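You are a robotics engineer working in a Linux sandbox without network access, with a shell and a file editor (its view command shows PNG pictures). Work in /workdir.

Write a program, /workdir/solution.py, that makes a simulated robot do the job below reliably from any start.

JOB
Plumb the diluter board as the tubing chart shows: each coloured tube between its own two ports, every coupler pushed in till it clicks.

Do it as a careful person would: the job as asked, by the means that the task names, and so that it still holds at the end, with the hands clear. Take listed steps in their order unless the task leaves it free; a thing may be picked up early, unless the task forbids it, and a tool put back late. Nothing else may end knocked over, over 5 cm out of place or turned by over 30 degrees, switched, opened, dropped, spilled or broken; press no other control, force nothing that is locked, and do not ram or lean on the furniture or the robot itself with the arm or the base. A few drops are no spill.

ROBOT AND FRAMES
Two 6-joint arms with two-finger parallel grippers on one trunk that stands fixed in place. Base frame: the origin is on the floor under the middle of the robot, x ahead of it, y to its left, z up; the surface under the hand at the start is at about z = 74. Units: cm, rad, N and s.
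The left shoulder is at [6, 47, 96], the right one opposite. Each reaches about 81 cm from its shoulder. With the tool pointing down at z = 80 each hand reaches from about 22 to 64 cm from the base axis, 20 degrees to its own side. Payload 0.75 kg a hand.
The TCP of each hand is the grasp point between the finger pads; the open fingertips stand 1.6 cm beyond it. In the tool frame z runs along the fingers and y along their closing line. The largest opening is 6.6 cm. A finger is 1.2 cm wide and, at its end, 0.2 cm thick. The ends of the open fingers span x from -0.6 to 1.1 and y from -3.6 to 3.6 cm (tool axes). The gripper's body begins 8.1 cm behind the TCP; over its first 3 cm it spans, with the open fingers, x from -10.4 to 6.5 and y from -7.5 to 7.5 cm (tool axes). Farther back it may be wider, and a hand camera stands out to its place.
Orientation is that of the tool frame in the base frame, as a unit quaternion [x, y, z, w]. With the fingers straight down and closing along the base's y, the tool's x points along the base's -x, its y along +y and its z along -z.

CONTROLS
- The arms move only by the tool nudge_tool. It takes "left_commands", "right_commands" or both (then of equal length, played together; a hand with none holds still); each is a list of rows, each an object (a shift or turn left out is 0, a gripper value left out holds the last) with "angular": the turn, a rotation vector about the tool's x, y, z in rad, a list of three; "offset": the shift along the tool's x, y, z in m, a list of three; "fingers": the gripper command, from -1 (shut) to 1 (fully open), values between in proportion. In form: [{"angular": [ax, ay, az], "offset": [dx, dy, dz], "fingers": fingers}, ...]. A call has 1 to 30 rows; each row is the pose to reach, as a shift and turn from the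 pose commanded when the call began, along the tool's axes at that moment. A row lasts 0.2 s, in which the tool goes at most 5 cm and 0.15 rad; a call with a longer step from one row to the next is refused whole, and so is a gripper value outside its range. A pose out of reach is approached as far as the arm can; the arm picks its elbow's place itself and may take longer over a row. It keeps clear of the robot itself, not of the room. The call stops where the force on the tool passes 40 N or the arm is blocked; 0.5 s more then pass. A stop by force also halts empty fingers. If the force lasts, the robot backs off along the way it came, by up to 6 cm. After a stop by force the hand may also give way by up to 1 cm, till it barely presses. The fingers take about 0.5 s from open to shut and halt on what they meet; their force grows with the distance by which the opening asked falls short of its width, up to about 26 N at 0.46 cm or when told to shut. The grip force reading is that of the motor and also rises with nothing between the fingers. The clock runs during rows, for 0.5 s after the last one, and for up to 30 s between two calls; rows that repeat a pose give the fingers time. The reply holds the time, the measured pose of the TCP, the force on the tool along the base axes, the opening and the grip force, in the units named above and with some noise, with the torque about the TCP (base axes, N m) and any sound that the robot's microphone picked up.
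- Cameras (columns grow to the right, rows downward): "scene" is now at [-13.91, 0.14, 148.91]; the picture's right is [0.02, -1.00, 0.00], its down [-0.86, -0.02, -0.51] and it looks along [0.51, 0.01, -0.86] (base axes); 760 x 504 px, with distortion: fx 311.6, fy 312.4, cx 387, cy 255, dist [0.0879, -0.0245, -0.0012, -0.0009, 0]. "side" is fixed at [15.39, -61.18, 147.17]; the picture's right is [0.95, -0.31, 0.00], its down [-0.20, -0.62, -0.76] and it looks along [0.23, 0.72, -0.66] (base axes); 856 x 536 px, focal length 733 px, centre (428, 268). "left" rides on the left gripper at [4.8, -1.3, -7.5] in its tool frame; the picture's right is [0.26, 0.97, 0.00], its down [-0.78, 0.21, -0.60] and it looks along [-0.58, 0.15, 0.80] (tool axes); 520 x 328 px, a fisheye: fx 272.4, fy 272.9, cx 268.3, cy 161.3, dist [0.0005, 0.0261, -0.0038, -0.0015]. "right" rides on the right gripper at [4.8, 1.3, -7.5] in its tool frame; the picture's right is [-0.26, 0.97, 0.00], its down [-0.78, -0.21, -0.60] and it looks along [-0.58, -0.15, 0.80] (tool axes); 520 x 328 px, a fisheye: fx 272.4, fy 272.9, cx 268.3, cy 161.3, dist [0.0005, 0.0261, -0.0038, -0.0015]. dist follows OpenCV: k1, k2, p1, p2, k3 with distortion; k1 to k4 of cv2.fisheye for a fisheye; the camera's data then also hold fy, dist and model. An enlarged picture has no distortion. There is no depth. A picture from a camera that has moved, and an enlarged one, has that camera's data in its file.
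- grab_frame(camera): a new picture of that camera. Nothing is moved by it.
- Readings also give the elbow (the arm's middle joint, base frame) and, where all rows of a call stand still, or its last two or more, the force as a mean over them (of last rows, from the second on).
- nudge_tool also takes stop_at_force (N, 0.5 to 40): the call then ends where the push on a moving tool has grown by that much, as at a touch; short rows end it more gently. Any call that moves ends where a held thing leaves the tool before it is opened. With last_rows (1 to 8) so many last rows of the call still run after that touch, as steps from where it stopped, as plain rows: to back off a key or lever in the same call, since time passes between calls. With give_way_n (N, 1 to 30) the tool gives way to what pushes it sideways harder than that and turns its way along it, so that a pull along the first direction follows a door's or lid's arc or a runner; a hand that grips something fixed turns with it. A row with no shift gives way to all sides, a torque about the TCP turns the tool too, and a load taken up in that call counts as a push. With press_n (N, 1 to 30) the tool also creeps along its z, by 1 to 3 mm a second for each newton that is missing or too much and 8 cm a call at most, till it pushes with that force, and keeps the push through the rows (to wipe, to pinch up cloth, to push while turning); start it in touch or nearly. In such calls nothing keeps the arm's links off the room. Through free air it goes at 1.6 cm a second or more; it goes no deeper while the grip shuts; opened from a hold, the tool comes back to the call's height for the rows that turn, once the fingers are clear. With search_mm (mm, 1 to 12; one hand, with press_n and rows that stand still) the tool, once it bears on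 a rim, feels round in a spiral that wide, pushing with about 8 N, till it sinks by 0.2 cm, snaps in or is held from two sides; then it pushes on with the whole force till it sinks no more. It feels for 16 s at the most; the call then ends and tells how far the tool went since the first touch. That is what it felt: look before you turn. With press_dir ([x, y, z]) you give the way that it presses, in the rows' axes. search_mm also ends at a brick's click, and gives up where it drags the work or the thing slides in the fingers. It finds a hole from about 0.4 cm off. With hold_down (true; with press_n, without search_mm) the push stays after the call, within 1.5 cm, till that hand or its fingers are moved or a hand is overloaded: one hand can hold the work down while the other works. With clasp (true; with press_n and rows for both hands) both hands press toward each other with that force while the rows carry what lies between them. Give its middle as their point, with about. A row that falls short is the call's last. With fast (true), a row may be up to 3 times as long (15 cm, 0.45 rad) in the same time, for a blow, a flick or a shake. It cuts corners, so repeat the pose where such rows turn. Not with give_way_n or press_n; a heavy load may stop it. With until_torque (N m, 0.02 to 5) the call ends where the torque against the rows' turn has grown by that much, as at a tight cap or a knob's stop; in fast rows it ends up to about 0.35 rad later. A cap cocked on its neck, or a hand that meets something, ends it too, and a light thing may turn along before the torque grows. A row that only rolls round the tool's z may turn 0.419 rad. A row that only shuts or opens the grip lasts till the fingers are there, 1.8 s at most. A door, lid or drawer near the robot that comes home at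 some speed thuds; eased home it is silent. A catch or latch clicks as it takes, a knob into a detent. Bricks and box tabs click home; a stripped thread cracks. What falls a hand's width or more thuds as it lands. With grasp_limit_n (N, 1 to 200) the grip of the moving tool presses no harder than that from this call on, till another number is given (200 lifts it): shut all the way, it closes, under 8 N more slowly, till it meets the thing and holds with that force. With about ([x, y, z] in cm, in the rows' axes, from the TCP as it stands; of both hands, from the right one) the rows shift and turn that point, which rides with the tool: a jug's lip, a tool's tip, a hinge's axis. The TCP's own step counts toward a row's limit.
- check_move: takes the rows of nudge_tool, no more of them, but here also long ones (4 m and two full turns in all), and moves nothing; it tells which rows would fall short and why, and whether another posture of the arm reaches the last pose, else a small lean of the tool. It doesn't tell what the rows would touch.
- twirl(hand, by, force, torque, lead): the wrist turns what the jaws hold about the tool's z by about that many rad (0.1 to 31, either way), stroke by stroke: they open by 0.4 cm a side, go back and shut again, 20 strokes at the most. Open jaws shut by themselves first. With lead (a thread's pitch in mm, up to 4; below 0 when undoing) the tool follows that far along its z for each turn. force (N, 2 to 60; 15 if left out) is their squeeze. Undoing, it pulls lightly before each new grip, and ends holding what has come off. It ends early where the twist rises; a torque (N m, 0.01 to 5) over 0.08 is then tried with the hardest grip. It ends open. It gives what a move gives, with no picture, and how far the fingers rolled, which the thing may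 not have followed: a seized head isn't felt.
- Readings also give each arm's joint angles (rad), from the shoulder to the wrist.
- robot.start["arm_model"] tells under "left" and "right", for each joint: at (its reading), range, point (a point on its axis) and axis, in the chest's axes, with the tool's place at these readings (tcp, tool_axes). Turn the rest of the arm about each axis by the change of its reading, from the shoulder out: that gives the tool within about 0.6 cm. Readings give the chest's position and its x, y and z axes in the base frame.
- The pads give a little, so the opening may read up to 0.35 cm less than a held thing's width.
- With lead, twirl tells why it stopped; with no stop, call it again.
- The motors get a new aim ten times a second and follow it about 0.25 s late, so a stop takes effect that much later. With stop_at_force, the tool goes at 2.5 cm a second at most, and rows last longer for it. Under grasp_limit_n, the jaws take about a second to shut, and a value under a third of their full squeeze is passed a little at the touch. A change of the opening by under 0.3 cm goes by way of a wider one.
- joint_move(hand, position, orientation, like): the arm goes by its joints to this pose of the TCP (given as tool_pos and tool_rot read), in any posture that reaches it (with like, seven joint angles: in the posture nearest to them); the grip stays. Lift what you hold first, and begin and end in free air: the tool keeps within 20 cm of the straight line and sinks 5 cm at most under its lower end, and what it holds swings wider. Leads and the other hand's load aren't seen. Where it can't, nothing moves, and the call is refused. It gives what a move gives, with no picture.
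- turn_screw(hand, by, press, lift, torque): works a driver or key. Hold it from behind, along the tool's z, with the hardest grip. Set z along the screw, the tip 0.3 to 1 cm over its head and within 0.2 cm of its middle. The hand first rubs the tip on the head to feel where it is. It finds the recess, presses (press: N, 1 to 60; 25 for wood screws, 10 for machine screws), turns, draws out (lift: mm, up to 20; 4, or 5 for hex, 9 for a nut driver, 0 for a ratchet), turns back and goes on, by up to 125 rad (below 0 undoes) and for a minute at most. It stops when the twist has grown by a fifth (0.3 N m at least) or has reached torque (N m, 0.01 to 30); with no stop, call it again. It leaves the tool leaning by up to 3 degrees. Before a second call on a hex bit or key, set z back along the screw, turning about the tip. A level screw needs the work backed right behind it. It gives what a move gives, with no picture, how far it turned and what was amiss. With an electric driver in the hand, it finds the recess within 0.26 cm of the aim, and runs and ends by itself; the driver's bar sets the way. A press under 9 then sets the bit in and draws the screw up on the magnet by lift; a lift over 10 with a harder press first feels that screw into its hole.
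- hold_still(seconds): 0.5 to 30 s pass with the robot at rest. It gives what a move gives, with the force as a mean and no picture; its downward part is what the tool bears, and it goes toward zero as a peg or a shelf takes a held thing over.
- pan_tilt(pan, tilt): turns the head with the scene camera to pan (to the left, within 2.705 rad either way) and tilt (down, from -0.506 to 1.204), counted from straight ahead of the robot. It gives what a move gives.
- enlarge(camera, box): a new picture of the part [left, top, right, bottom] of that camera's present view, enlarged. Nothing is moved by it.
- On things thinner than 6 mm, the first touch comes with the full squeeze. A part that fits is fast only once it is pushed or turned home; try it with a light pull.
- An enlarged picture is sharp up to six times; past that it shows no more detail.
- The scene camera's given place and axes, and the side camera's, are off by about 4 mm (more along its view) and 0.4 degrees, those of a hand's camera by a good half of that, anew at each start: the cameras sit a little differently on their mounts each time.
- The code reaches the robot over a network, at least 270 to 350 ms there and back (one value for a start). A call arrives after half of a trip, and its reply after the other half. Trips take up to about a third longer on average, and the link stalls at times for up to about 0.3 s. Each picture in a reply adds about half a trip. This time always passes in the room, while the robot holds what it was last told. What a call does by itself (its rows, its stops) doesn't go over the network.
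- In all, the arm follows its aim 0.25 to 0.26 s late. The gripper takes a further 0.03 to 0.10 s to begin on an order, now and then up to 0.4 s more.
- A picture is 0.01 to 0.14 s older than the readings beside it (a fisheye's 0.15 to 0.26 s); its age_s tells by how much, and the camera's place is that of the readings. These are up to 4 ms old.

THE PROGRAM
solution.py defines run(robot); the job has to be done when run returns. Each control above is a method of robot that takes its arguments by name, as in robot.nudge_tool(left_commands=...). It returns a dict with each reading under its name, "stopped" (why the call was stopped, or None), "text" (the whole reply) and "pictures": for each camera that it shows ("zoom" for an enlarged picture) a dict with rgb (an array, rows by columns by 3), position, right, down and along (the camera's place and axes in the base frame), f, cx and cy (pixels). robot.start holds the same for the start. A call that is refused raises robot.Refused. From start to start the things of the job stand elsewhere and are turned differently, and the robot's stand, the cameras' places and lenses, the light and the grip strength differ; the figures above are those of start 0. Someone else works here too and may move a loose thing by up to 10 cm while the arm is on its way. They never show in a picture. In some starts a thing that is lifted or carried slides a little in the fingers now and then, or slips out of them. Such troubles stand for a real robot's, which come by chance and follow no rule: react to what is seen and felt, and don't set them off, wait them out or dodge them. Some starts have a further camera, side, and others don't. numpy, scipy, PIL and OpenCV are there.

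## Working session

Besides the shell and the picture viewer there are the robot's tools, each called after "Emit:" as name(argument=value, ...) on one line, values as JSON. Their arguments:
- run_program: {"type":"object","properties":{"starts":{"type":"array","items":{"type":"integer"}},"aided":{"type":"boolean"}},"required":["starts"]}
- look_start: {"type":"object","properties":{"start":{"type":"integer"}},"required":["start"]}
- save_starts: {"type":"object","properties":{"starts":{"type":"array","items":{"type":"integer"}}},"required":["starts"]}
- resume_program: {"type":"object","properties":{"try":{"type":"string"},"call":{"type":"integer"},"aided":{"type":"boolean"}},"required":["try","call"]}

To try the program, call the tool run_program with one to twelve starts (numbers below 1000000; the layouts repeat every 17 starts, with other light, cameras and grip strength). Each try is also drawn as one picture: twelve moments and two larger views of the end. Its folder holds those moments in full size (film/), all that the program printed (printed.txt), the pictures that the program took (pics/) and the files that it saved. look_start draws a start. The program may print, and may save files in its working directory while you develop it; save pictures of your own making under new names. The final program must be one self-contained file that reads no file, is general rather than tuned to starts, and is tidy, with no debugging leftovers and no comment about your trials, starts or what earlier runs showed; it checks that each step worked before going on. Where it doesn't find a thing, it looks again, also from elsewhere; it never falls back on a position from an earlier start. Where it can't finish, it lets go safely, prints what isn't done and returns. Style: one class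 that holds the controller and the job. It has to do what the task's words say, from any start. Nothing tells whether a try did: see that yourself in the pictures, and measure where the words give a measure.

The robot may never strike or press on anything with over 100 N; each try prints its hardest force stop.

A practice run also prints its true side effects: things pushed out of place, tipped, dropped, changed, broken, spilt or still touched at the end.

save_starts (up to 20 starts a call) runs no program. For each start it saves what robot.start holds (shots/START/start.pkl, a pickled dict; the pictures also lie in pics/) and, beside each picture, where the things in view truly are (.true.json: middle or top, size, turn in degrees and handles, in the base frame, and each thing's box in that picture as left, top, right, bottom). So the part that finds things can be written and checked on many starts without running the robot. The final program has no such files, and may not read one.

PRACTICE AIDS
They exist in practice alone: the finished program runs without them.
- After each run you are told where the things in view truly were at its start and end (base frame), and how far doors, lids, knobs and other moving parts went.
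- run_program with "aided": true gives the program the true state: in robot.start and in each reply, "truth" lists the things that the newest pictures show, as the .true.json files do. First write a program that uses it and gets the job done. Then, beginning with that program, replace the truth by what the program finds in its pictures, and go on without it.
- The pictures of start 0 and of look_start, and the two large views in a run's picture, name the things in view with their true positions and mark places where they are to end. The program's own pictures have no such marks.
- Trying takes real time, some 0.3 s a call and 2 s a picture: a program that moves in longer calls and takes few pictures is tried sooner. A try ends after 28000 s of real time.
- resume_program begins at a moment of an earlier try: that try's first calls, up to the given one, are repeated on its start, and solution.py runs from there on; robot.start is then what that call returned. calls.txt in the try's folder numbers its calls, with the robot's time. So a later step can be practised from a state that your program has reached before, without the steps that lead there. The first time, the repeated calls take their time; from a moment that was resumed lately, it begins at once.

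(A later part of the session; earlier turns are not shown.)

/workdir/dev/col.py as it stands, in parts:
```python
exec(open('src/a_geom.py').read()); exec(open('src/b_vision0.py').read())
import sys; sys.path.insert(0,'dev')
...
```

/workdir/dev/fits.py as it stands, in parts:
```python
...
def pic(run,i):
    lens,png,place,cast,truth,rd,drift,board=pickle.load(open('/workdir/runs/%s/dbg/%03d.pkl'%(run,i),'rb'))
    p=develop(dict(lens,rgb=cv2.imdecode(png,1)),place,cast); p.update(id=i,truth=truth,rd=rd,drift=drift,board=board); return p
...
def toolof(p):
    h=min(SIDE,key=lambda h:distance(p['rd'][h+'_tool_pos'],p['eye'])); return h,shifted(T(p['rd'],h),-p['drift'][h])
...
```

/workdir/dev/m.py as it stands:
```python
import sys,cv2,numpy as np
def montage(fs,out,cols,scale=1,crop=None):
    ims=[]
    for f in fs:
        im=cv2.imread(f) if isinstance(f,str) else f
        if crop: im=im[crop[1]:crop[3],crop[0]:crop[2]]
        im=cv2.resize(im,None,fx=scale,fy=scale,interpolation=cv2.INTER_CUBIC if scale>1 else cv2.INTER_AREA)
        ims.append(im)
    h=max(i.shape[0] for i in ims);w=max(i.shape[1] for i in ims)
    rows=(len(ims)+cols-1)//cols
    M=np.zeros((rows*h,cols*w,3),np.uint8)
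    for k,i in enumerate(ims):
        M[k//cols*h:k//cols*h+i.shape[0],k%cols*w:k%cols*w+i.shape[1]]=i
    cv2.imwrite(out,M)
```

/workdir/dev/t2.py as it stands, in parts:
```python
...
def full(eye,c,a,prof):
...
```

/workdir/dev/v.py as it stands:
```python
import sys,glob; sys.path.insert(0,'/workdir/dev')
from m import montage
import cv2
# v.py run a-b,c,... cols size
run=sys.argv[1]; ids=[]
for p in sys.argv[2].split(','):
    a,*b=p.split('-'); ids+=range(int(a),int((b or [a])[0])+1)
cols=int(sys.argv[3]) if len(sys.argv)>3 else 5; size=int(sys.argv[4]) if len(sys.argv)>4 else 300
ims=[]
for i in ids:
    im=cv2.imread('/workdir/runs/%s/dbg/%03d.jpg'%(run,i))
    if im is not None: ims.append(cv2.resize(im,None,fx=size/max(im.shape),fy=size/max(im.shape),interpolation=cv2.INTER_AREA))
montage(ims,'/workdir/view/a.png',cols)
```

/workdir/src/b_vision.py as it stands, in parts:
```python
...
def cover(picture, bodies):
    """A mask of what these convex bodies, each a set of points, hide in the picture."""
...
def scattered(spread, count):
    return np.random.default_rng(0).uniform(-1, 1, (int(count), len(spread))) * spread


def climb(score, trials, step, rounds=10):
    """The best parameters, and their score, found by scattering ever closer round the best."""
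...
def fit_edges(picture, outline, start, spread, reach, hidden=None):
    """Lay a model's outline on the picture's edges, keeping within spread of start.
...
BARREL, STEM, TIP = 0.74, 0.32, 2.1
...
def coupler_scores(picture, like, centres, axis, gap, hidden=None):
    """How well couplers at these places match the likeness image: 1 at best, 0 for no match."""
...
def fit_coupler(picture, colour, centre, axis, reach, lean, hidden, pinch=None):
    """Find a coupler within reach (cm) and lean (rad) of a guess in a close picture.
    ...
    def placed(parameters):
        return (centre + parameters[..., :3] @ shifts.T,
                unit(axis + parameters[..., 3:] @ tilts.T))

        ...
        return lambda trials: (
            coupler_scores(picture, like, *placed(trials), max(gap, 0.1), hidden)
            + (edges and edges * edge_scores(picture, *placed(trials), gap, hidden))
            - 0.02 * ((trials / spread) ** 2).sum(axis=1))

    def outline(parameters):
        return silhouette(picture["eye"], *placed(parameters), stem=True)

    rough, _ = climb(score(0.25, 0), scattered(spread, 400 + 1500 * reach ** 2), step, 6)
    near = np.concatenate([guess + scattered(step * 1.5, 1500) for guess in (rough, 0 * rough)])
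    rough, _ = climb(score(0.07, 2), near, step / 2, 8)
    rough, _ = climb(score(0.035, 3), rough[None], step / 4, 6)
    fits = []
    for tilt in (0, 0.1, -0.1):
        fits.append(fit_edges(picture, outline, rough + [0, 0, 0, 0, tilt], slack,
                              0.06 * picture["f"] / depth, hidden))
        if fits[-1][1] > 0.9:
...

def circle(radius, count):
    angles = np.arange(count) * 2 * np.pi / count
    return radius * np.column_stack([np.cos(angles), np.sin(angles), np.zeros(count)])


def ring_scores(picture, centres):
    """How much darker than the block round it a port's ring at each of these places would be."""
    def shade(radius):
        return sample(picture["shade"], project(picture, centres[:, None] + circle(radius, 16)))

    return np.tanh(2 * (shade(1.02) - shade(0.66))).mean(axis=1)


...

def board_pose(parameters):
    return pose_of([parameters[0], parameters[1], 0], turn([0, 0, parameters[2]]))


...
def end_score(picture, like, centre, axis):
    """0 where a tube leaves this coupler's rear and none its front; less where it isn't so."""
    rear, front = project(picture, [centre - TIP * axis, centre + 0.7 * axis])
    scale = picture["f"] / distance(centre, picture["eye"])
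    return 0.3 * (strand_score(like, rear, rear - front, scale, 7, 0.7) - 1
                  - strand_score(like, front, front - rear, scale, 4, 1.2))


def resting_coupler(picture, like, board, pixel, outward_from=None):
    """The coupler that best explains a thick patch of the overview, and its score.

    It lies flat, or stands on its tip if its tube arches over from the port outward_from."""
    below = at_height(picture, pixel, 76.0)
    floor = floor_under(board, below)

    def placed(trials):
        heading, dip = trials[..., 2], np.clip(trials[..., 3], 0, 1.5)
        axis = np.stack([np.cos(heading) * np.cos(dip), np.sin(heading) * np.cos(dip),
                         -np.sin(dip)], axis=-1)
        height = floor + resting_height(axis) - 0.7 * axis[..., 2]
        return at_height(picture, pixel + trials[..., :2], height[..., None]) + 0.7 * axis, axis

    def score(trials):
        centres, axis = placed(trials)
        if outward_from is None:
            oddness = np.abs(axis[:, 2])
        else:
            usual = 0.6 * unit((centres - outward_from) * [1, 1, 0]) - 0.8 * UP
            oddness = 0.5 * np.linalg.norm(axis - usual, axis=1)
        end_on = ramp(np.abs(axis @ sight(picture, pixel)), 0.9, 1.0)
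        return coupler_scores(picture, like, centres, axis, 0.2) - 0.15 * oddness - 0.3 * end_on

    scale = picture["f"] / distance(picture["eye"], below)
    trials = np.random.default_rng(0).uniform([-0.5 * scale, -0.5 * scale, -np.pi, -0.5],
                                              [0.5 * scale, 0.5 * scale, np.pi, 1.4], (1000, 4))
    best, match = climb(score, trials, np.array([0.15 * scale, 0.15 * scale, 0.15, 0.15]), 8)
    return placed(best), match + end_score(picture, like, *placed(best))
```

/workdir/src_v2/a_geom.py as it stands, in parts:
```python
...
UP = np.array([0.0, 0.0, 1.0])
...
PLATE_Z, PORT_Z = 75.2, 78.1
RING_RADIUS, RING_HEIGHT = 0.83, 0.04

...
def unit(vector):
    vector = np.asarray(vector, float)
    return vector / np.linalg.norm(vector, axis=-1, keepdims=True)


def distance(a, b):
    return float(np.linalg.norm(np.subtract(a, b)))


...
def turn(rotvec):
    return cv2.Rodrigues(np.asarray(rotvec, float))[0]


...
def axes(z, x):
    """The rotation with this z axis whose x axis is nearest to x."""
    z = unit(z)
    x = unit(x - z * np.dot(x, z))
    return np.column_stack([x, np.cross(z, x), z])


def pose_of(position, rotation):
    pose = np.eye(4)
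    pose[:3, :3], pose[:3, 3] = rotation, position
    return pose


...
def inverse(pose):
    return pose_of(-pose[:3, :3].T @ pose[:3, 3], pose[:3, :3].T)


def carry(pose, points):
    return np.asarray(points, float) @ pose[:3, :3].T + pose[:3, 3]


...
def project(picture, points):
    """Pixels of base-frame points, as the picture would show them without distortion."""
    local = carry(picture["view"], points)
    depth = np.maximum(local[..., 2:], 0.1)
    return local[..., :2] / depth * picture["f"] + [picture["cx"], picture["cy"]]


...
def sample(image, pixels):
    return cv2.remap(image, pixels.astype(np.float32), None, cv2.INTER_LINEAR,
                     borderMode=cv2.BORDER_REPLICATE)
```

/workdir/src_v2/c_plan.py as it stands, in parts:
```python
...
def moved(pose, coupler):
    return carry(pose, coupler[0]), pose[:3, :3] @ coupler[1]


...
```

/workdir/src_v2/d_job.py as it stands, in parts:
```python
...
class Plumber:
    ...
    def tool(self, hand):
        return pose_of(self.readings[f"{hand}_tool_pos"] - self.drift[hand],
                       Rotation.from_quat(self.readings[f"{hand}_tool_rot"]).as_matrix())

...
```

View /workdir/view/a.png

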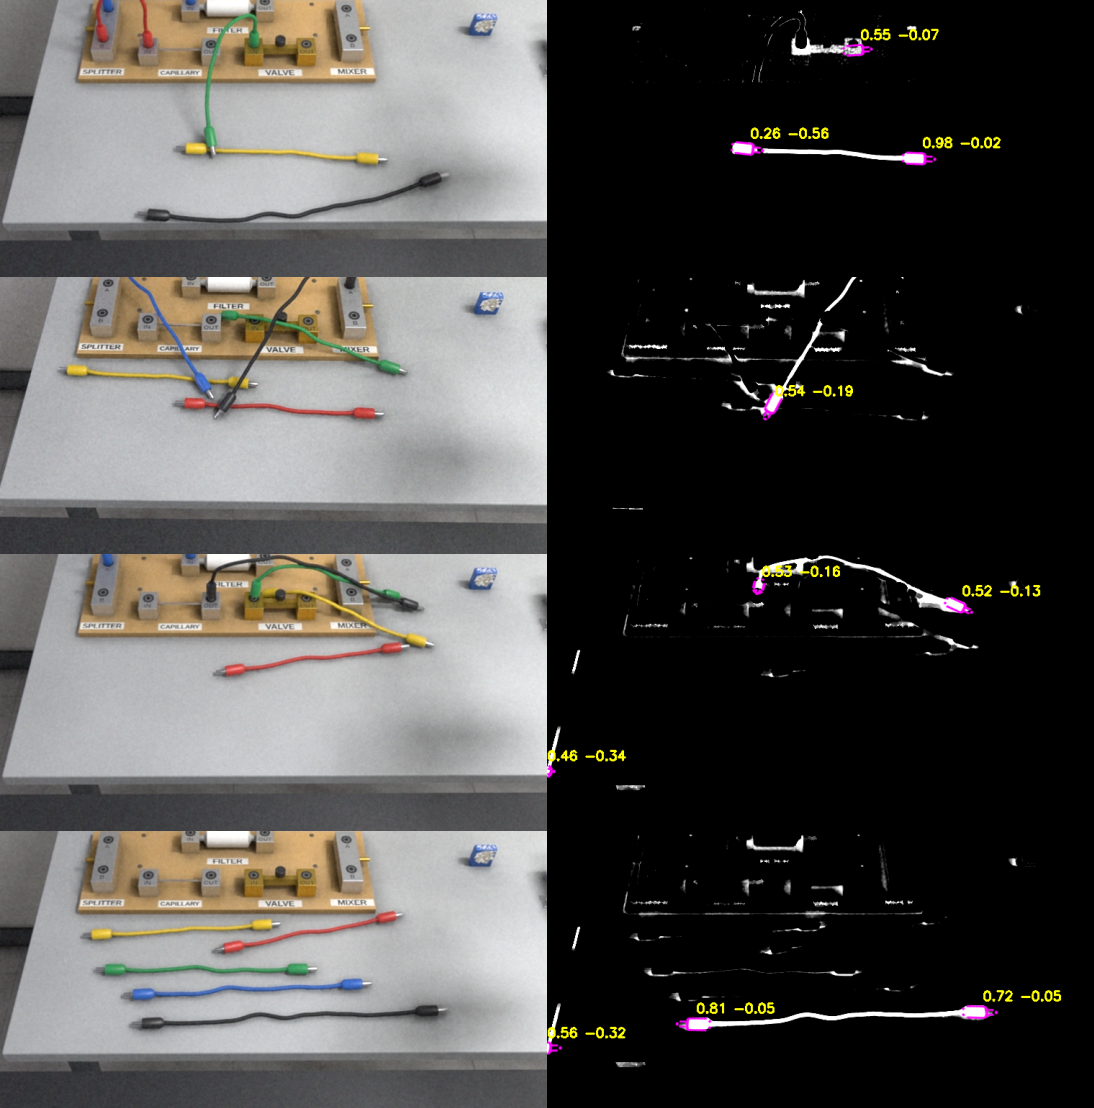

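```bash
cd /workdir && python - <<'EOF'
s=open('src/b_vision.py').read()
a=s.index('    best, match = climb(score, trials, np.array([0.15 * scale')
s=s[:a]+'''    step = np.array([0.15 * scale, 0.15 * scale, 0.15, 0.15])
    best, _ = climb(score, trials, step, 5)
    fits = [climb(score, best + [[0, 0, flip, 0]], step / 2, 5) for flip in (0, np.pi)]
    return max(((placed(fit), match + end_score(picture, like, *placed(fit))) for fit, match in fits),
               key=lambda fit: fit[1])


def upright_coupler(picture, like, centre):
    """The coupler that stands in a port with its centre near this place, and its score."""
    def score(shifts):
        return (coupler_scores(picture, like, centre + shifts, np.tile(-UP, (len(shifts), 1)), 0.2)
                - 0.1 * (shifts ** 2).sum(axis=1))

    shift, match = climb(score, scattered([0.5, 0.5, 0.5], 200), np.full(3, 0.1), 3)
    return (centre + shift, -UP), match
'''
a=s.index('def ring_scores('); b=s.index('def board_pose(')
s=s[:a]+'''def ring_contrast(picture, centres, radius, hidden=None):
    """How much paler than a port's ring, at each of these places, a circle of this radius is."""
    pale, dark = (project(picture, centres[:, None] + circle(size, 16)) for size in (radius, 0.64))
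    contrast = np.tanh(2 * (sample(picture["shade"], pale) - sample(picture["shade"], dark)))
    if hidden is None:
        return contrast.mean(axis=1)
    seen = 1 - np.maximum(sample(hidden, pale), sample(hidden, dark))
    return (contrast * seen).sum(axis=1) / np.maximum(seen.sum(axis=1), 10)


def ring_scores(picture, centres, hidden=None):
    return ring_contrast(picture, centres, RING_RADIUS + 0.19, hidden)


def fit_port(picture, centre, reach, hidden):
    """Find a port within reach of a guess: (centre, normal), or None.

    A port is a dark ring on a paler block, with a bright rim round its hole."""
    frame = axes(centre - picture["eye"], UP)
    spread = np.array([0.7, 1, 1]) * reach
    rim, ray = circle(1, 64), frame[:, 2]
    wall = RING_HEIGHT * (rim @ ray < 0)[:, None]

    def score(trials):
        centres = centre + trials @ frame.T
        return (ring_scores(picture, centres, hidden)
                + 0.4 * ring_contrast(picture, centres, HOLE_RIM, hidden)
                - 0.03 * ((trials / spread) ** 2).sum(axis=1))

    def outline(parameters):
        tilt = turn([*parameters[3:], 0])
        return (centre + frame @ parameters[:3] + (RING_RADIUS * rim - wall * UP) @ tilt.T,
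                unit(np.cross(ray, np.cross(UP, rim) @ tilt.T)))

    trials = scattered(spread, 600 + 2500 * reach ** 2)
    for _ in range(4):
        rough, _ = climb(score, trials, np.array([0.06, 0.1, 0.5]))
        fine, on_edge = fit_edges(picture, outline, [*rough, 0, 0], [0.2, 0.2, 1.0, 0.06, 0.06],
                                  0.1 * picture["f"] / distance(centre, picture["eye"]), hidden)
        found = centre + frame @ fine[:3]
        if (on_edge > 0.6 and ring_scores(picture, found[None], hidden)[0] > 0.3
                and ring_contrast(picture, found[None], HOLE_RIM, hidden)[0] > 0.2):
            return found, turn([*fine[3:], 0]) @ UP
        trials = trials[np.linalg.norm(trials[:, :2] - rough[:2], axis=1) > 0.4 * min(reach, 2)]
    return None


'''+s[b:]
a=s.index('    rough, _ = climb(score(0.25, 0)'); b=s.index('def circle(')
s=s[:a]+'''    def refined(start, slack, bonus=0.0):
        fine, on_edge = fit_edges(picture, outline, start, slack, 0.06 * picture["f"] / depth, hidden)
        return on_edge + bonus, on_edge, fine

    fits = [] if pinch is None else [refined(np.zeros(5), slack * [1, 1, 1, 1, 0.3], 0.12)]
    if not fits or fits[0][1] < 0.85:
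        rough, _ = climb(score(0.25, 0), scattered(spread, 400 + 1500 * reach ** 2), step, 6)
        near = np.concatenate([guess + scattered(step * 1.5, 1500) for guess in (rough, 0 * rough)])
        rough, _ = climb(score(0.07, 2), near, step / 2, 8)
        rough, _ = climb(score(0.035, 3), rough[None], step / 4, 6)
        fits += [refined(rough + [0, 0, 0, 0, tilt], slack, -0.3 * abs(tilt)) for tilt in (0, 0.1, -0.1)]
    _, on_edge, fine = max(fits, key=lambda fit: fit[0])
    match = coupler_scores(picture, like, *placed(fine[None]), 0.12, hidden)[0]
    return *placed(fine), match, on_edge


def coupler_cover(picture, centre, axis):
    """A mask of what this coupler hides."""
    frame = pose_of(centre, axes(axis, centre - picture["eye"]))
    return cover(picture, [carry(frame, np.concatenate([circle(radius + 0.04, 16) + place * UP
                                                        for place in places]))
                           for radius, places in ((BARREL, (-1.8, 0.7)), (STEM, (0.7, 2.0)))])


'''+s[b:]
open('src/b_vision.py','w').write(s)
s=open('src/a_geom.py').read()
s=s.replace("RING_RADIUS, RING_HEIGHT = 0.83, 0.04","RING_RADIUS, RING_HEIGHT, HOLE_RIM = 0.83, 0.04, 0.41")
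open('src/a_geom.py','w').write(s)
EOF
cat > dev/g2.py <<'EOF'
# replay the port sightings with the present code
exec(open('/workdir/dev/fits.py').read())
for run in sys.argv[1].split(','):
    F=list(fits(run)); held=None; lasti=-9; nb=0; N=0; dd=[]; da=[]
    for j,(name,i,a,r) in enumerate(F):
        if name!='port' or F[j-1][0]!='coupler': continue
        first=next(f for f in F if f[1]==i); ca=first[2]
        p=pic(run,i); h,tool=toolof(p); col=ca[0]; hidden=ca[5]
        if i!=lasti+1: held=moved(inverse(tool),(ca[1],ca[2])); print('\n',run,i,col,'%.1f:'%np.degrees(np.arctan2(held[1][0],held[1][2])),end=' ')
        lasti=i; ok=False
        for slip,lean in ((0.6,0.25),(1.5,0.7)):
            *seen,m,e=fit_coupler(p,col,*moved(tool,held),slip,lean,hidden,tool[:3,1])
            if m>0.25 and e>0.7: held=moved(inverse(tool),seen); ok=True; break
        hid=np.maximum(hidden,coupler_cover(p,*moved(tool,held)))
        q=fit_port(p,a[0],a[1],hid); old=r[2]>0.3 and r[3]>0.6
        s='%.0f'%np.degrees(np.arctan2(held[1][0],held[1][2])) if ok else 'X(%.2f,%.2f)'%(m,e)
        if q is None: s+='[noport%s]'%(' %d'%i if old else '')
        elif not old: s+='[NEW %d]'%i
        elif distance(q[0],r[0])>0.1: s+='[d%.2f %d]'%(distance(q[0],r[0]),i)
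        print(s,end=' ',flush=True)
EOF
(OMP_NUM_THREADS=1 python dev/g2.py 015_start1,015_start12 > /tmp/a.txt & OMP_NUM_THREADS=1 python dev/g2.py 015_start6,015_start10 > /tmp/b.txt; wait; cat /tmp/a.txt /tmp/b.txt)
```

```text
 015_start1 11 blue 52.7: 53 53 53 51 
 015_start1 19 blue 49.4: 50 50 50 50 
 015_start1 27 blue 58.0: 58 58 59 58 57 55 
 015_start1 37 green 52.2: 52 52 51 52 50 
 015_start1 46 green 50.4: 52 52 52 52 52 51 
 015_start1 56 black 50.9: 51 51 52 51 51 50 
 015_start1 68 black 53.5: 55 55 55 55 55 59 
 015_start1 83 yellow 51.5: 53 53 53 53 
 015_start1 91 yellow 52.1: 55 55 55 55 55 59 
 015_start1 105 red 52.4: 51 51 51 51 51 50 
 015_start1 115 red 52.9: 55 54 54 54 53 54 
 015_start12 17 blue 51.4: 54 54 54 54 54 
 015_start12 27 blue 50.9: 49 49 48 49 49 49 
 015_start12 39 green 51.1: 50[NEW 39] 51[NEW 40] 49[NEW 41] 46[noport] 47[noport] 
 015_start12 53 green 51.6: 49[d3.57 53] 50[noport 54] 50[noport 55] 50[noport 56] 49[noport 57] 50[noport 58] 50[noport 59] 50[noport 60] 50[noport 61] 49[noport] 50[noport 63] 50[noport 64] 49[noport 65] 53[noport 66] 54[noport 67] X(0.10,0.38)[noport] X(0.19,0.39)[noport 69] X(0.25,0.29)[noport 70] X(0.36,0.58)[noport] X(0.13,0.33) X(0.12,0.30) X(0.15,0.38)[noport 74] 
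 015_start12 79 green 51.8: 59 59 59 58 
 015_start12 123 red 55.9: 57 57 57 56 
 015_start12 131 red 49.0: 50 50 50 50 50 51 52 52 52 52 52 49 
 015_start12 160 yellow 51.8: 53 53 53 53 53 51 
 015_start12 170 yellow 51.5: 52[NEW 170] 53 52 53 51 
 015_start6 11 blue 48.6: 50 50 50 50 50 49 
 015_start6 22 blue 55.9: 54 54 54 52 55 56 55 55 55 56 
 015_start6 36 green 49.2: 50 50 50 50 51 51 
 015_start6 49 green 48.4: 53 53 53 54 
 015_start6 61 black 51.2: 50 50 51 52 53 
 015_start6 81 red 52.0: 53 53 53 53 53 53 
 015_start6 92 red 52.2: 54 54 54 51 
 015_start6 104 yellow 52.2: 53 54 54 54 54 56 
 015_start6 115 yellow 50.8: 51 51 51 51 51 48 
 015_start10 12 blue 52.1: 51 50 51 50 50 51 
 015_start10 23 blue 52.1: 53 53 53 53 53 52 53 53 53 52 53 52 53 53 54 53 53 55 
 015_start10 46 green 51.9: 50 50 50 50 50 49 50 50 50 50 50 51 
 015_start10 64 green 52.1: 51[noport 64] 51 51 51 51 50 49 49 49 48 48 48 49 49 49 48 49 48 
 015_start10 87 black 46.5: 52 52 52 51 52 52 52 52 52 52 
 015_start10 120 black 46.9: 44 X(0.58,0.62) X(0.49,0.59) X(0.44,0.70) 42 41 41 43 44 47 48 43 42 42 42 42 42 44 
 015_start10 146 yellow 51.6: 53 54 53 53 53 53 53 52 53 52 
 015_start10 161 yellow 52.7: 54 54 54 54 52 
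 015_start10 177 red 52.1: 50 51 50 51 50 48 51 51 51 51 48 
 015_start10 192 red 52.4: 53 53 53 53 53 53 
```

```bash
cd /workdir && python dev/v.py 015_start10 64,65,120-125 4 380
```

```text
(no output)
```

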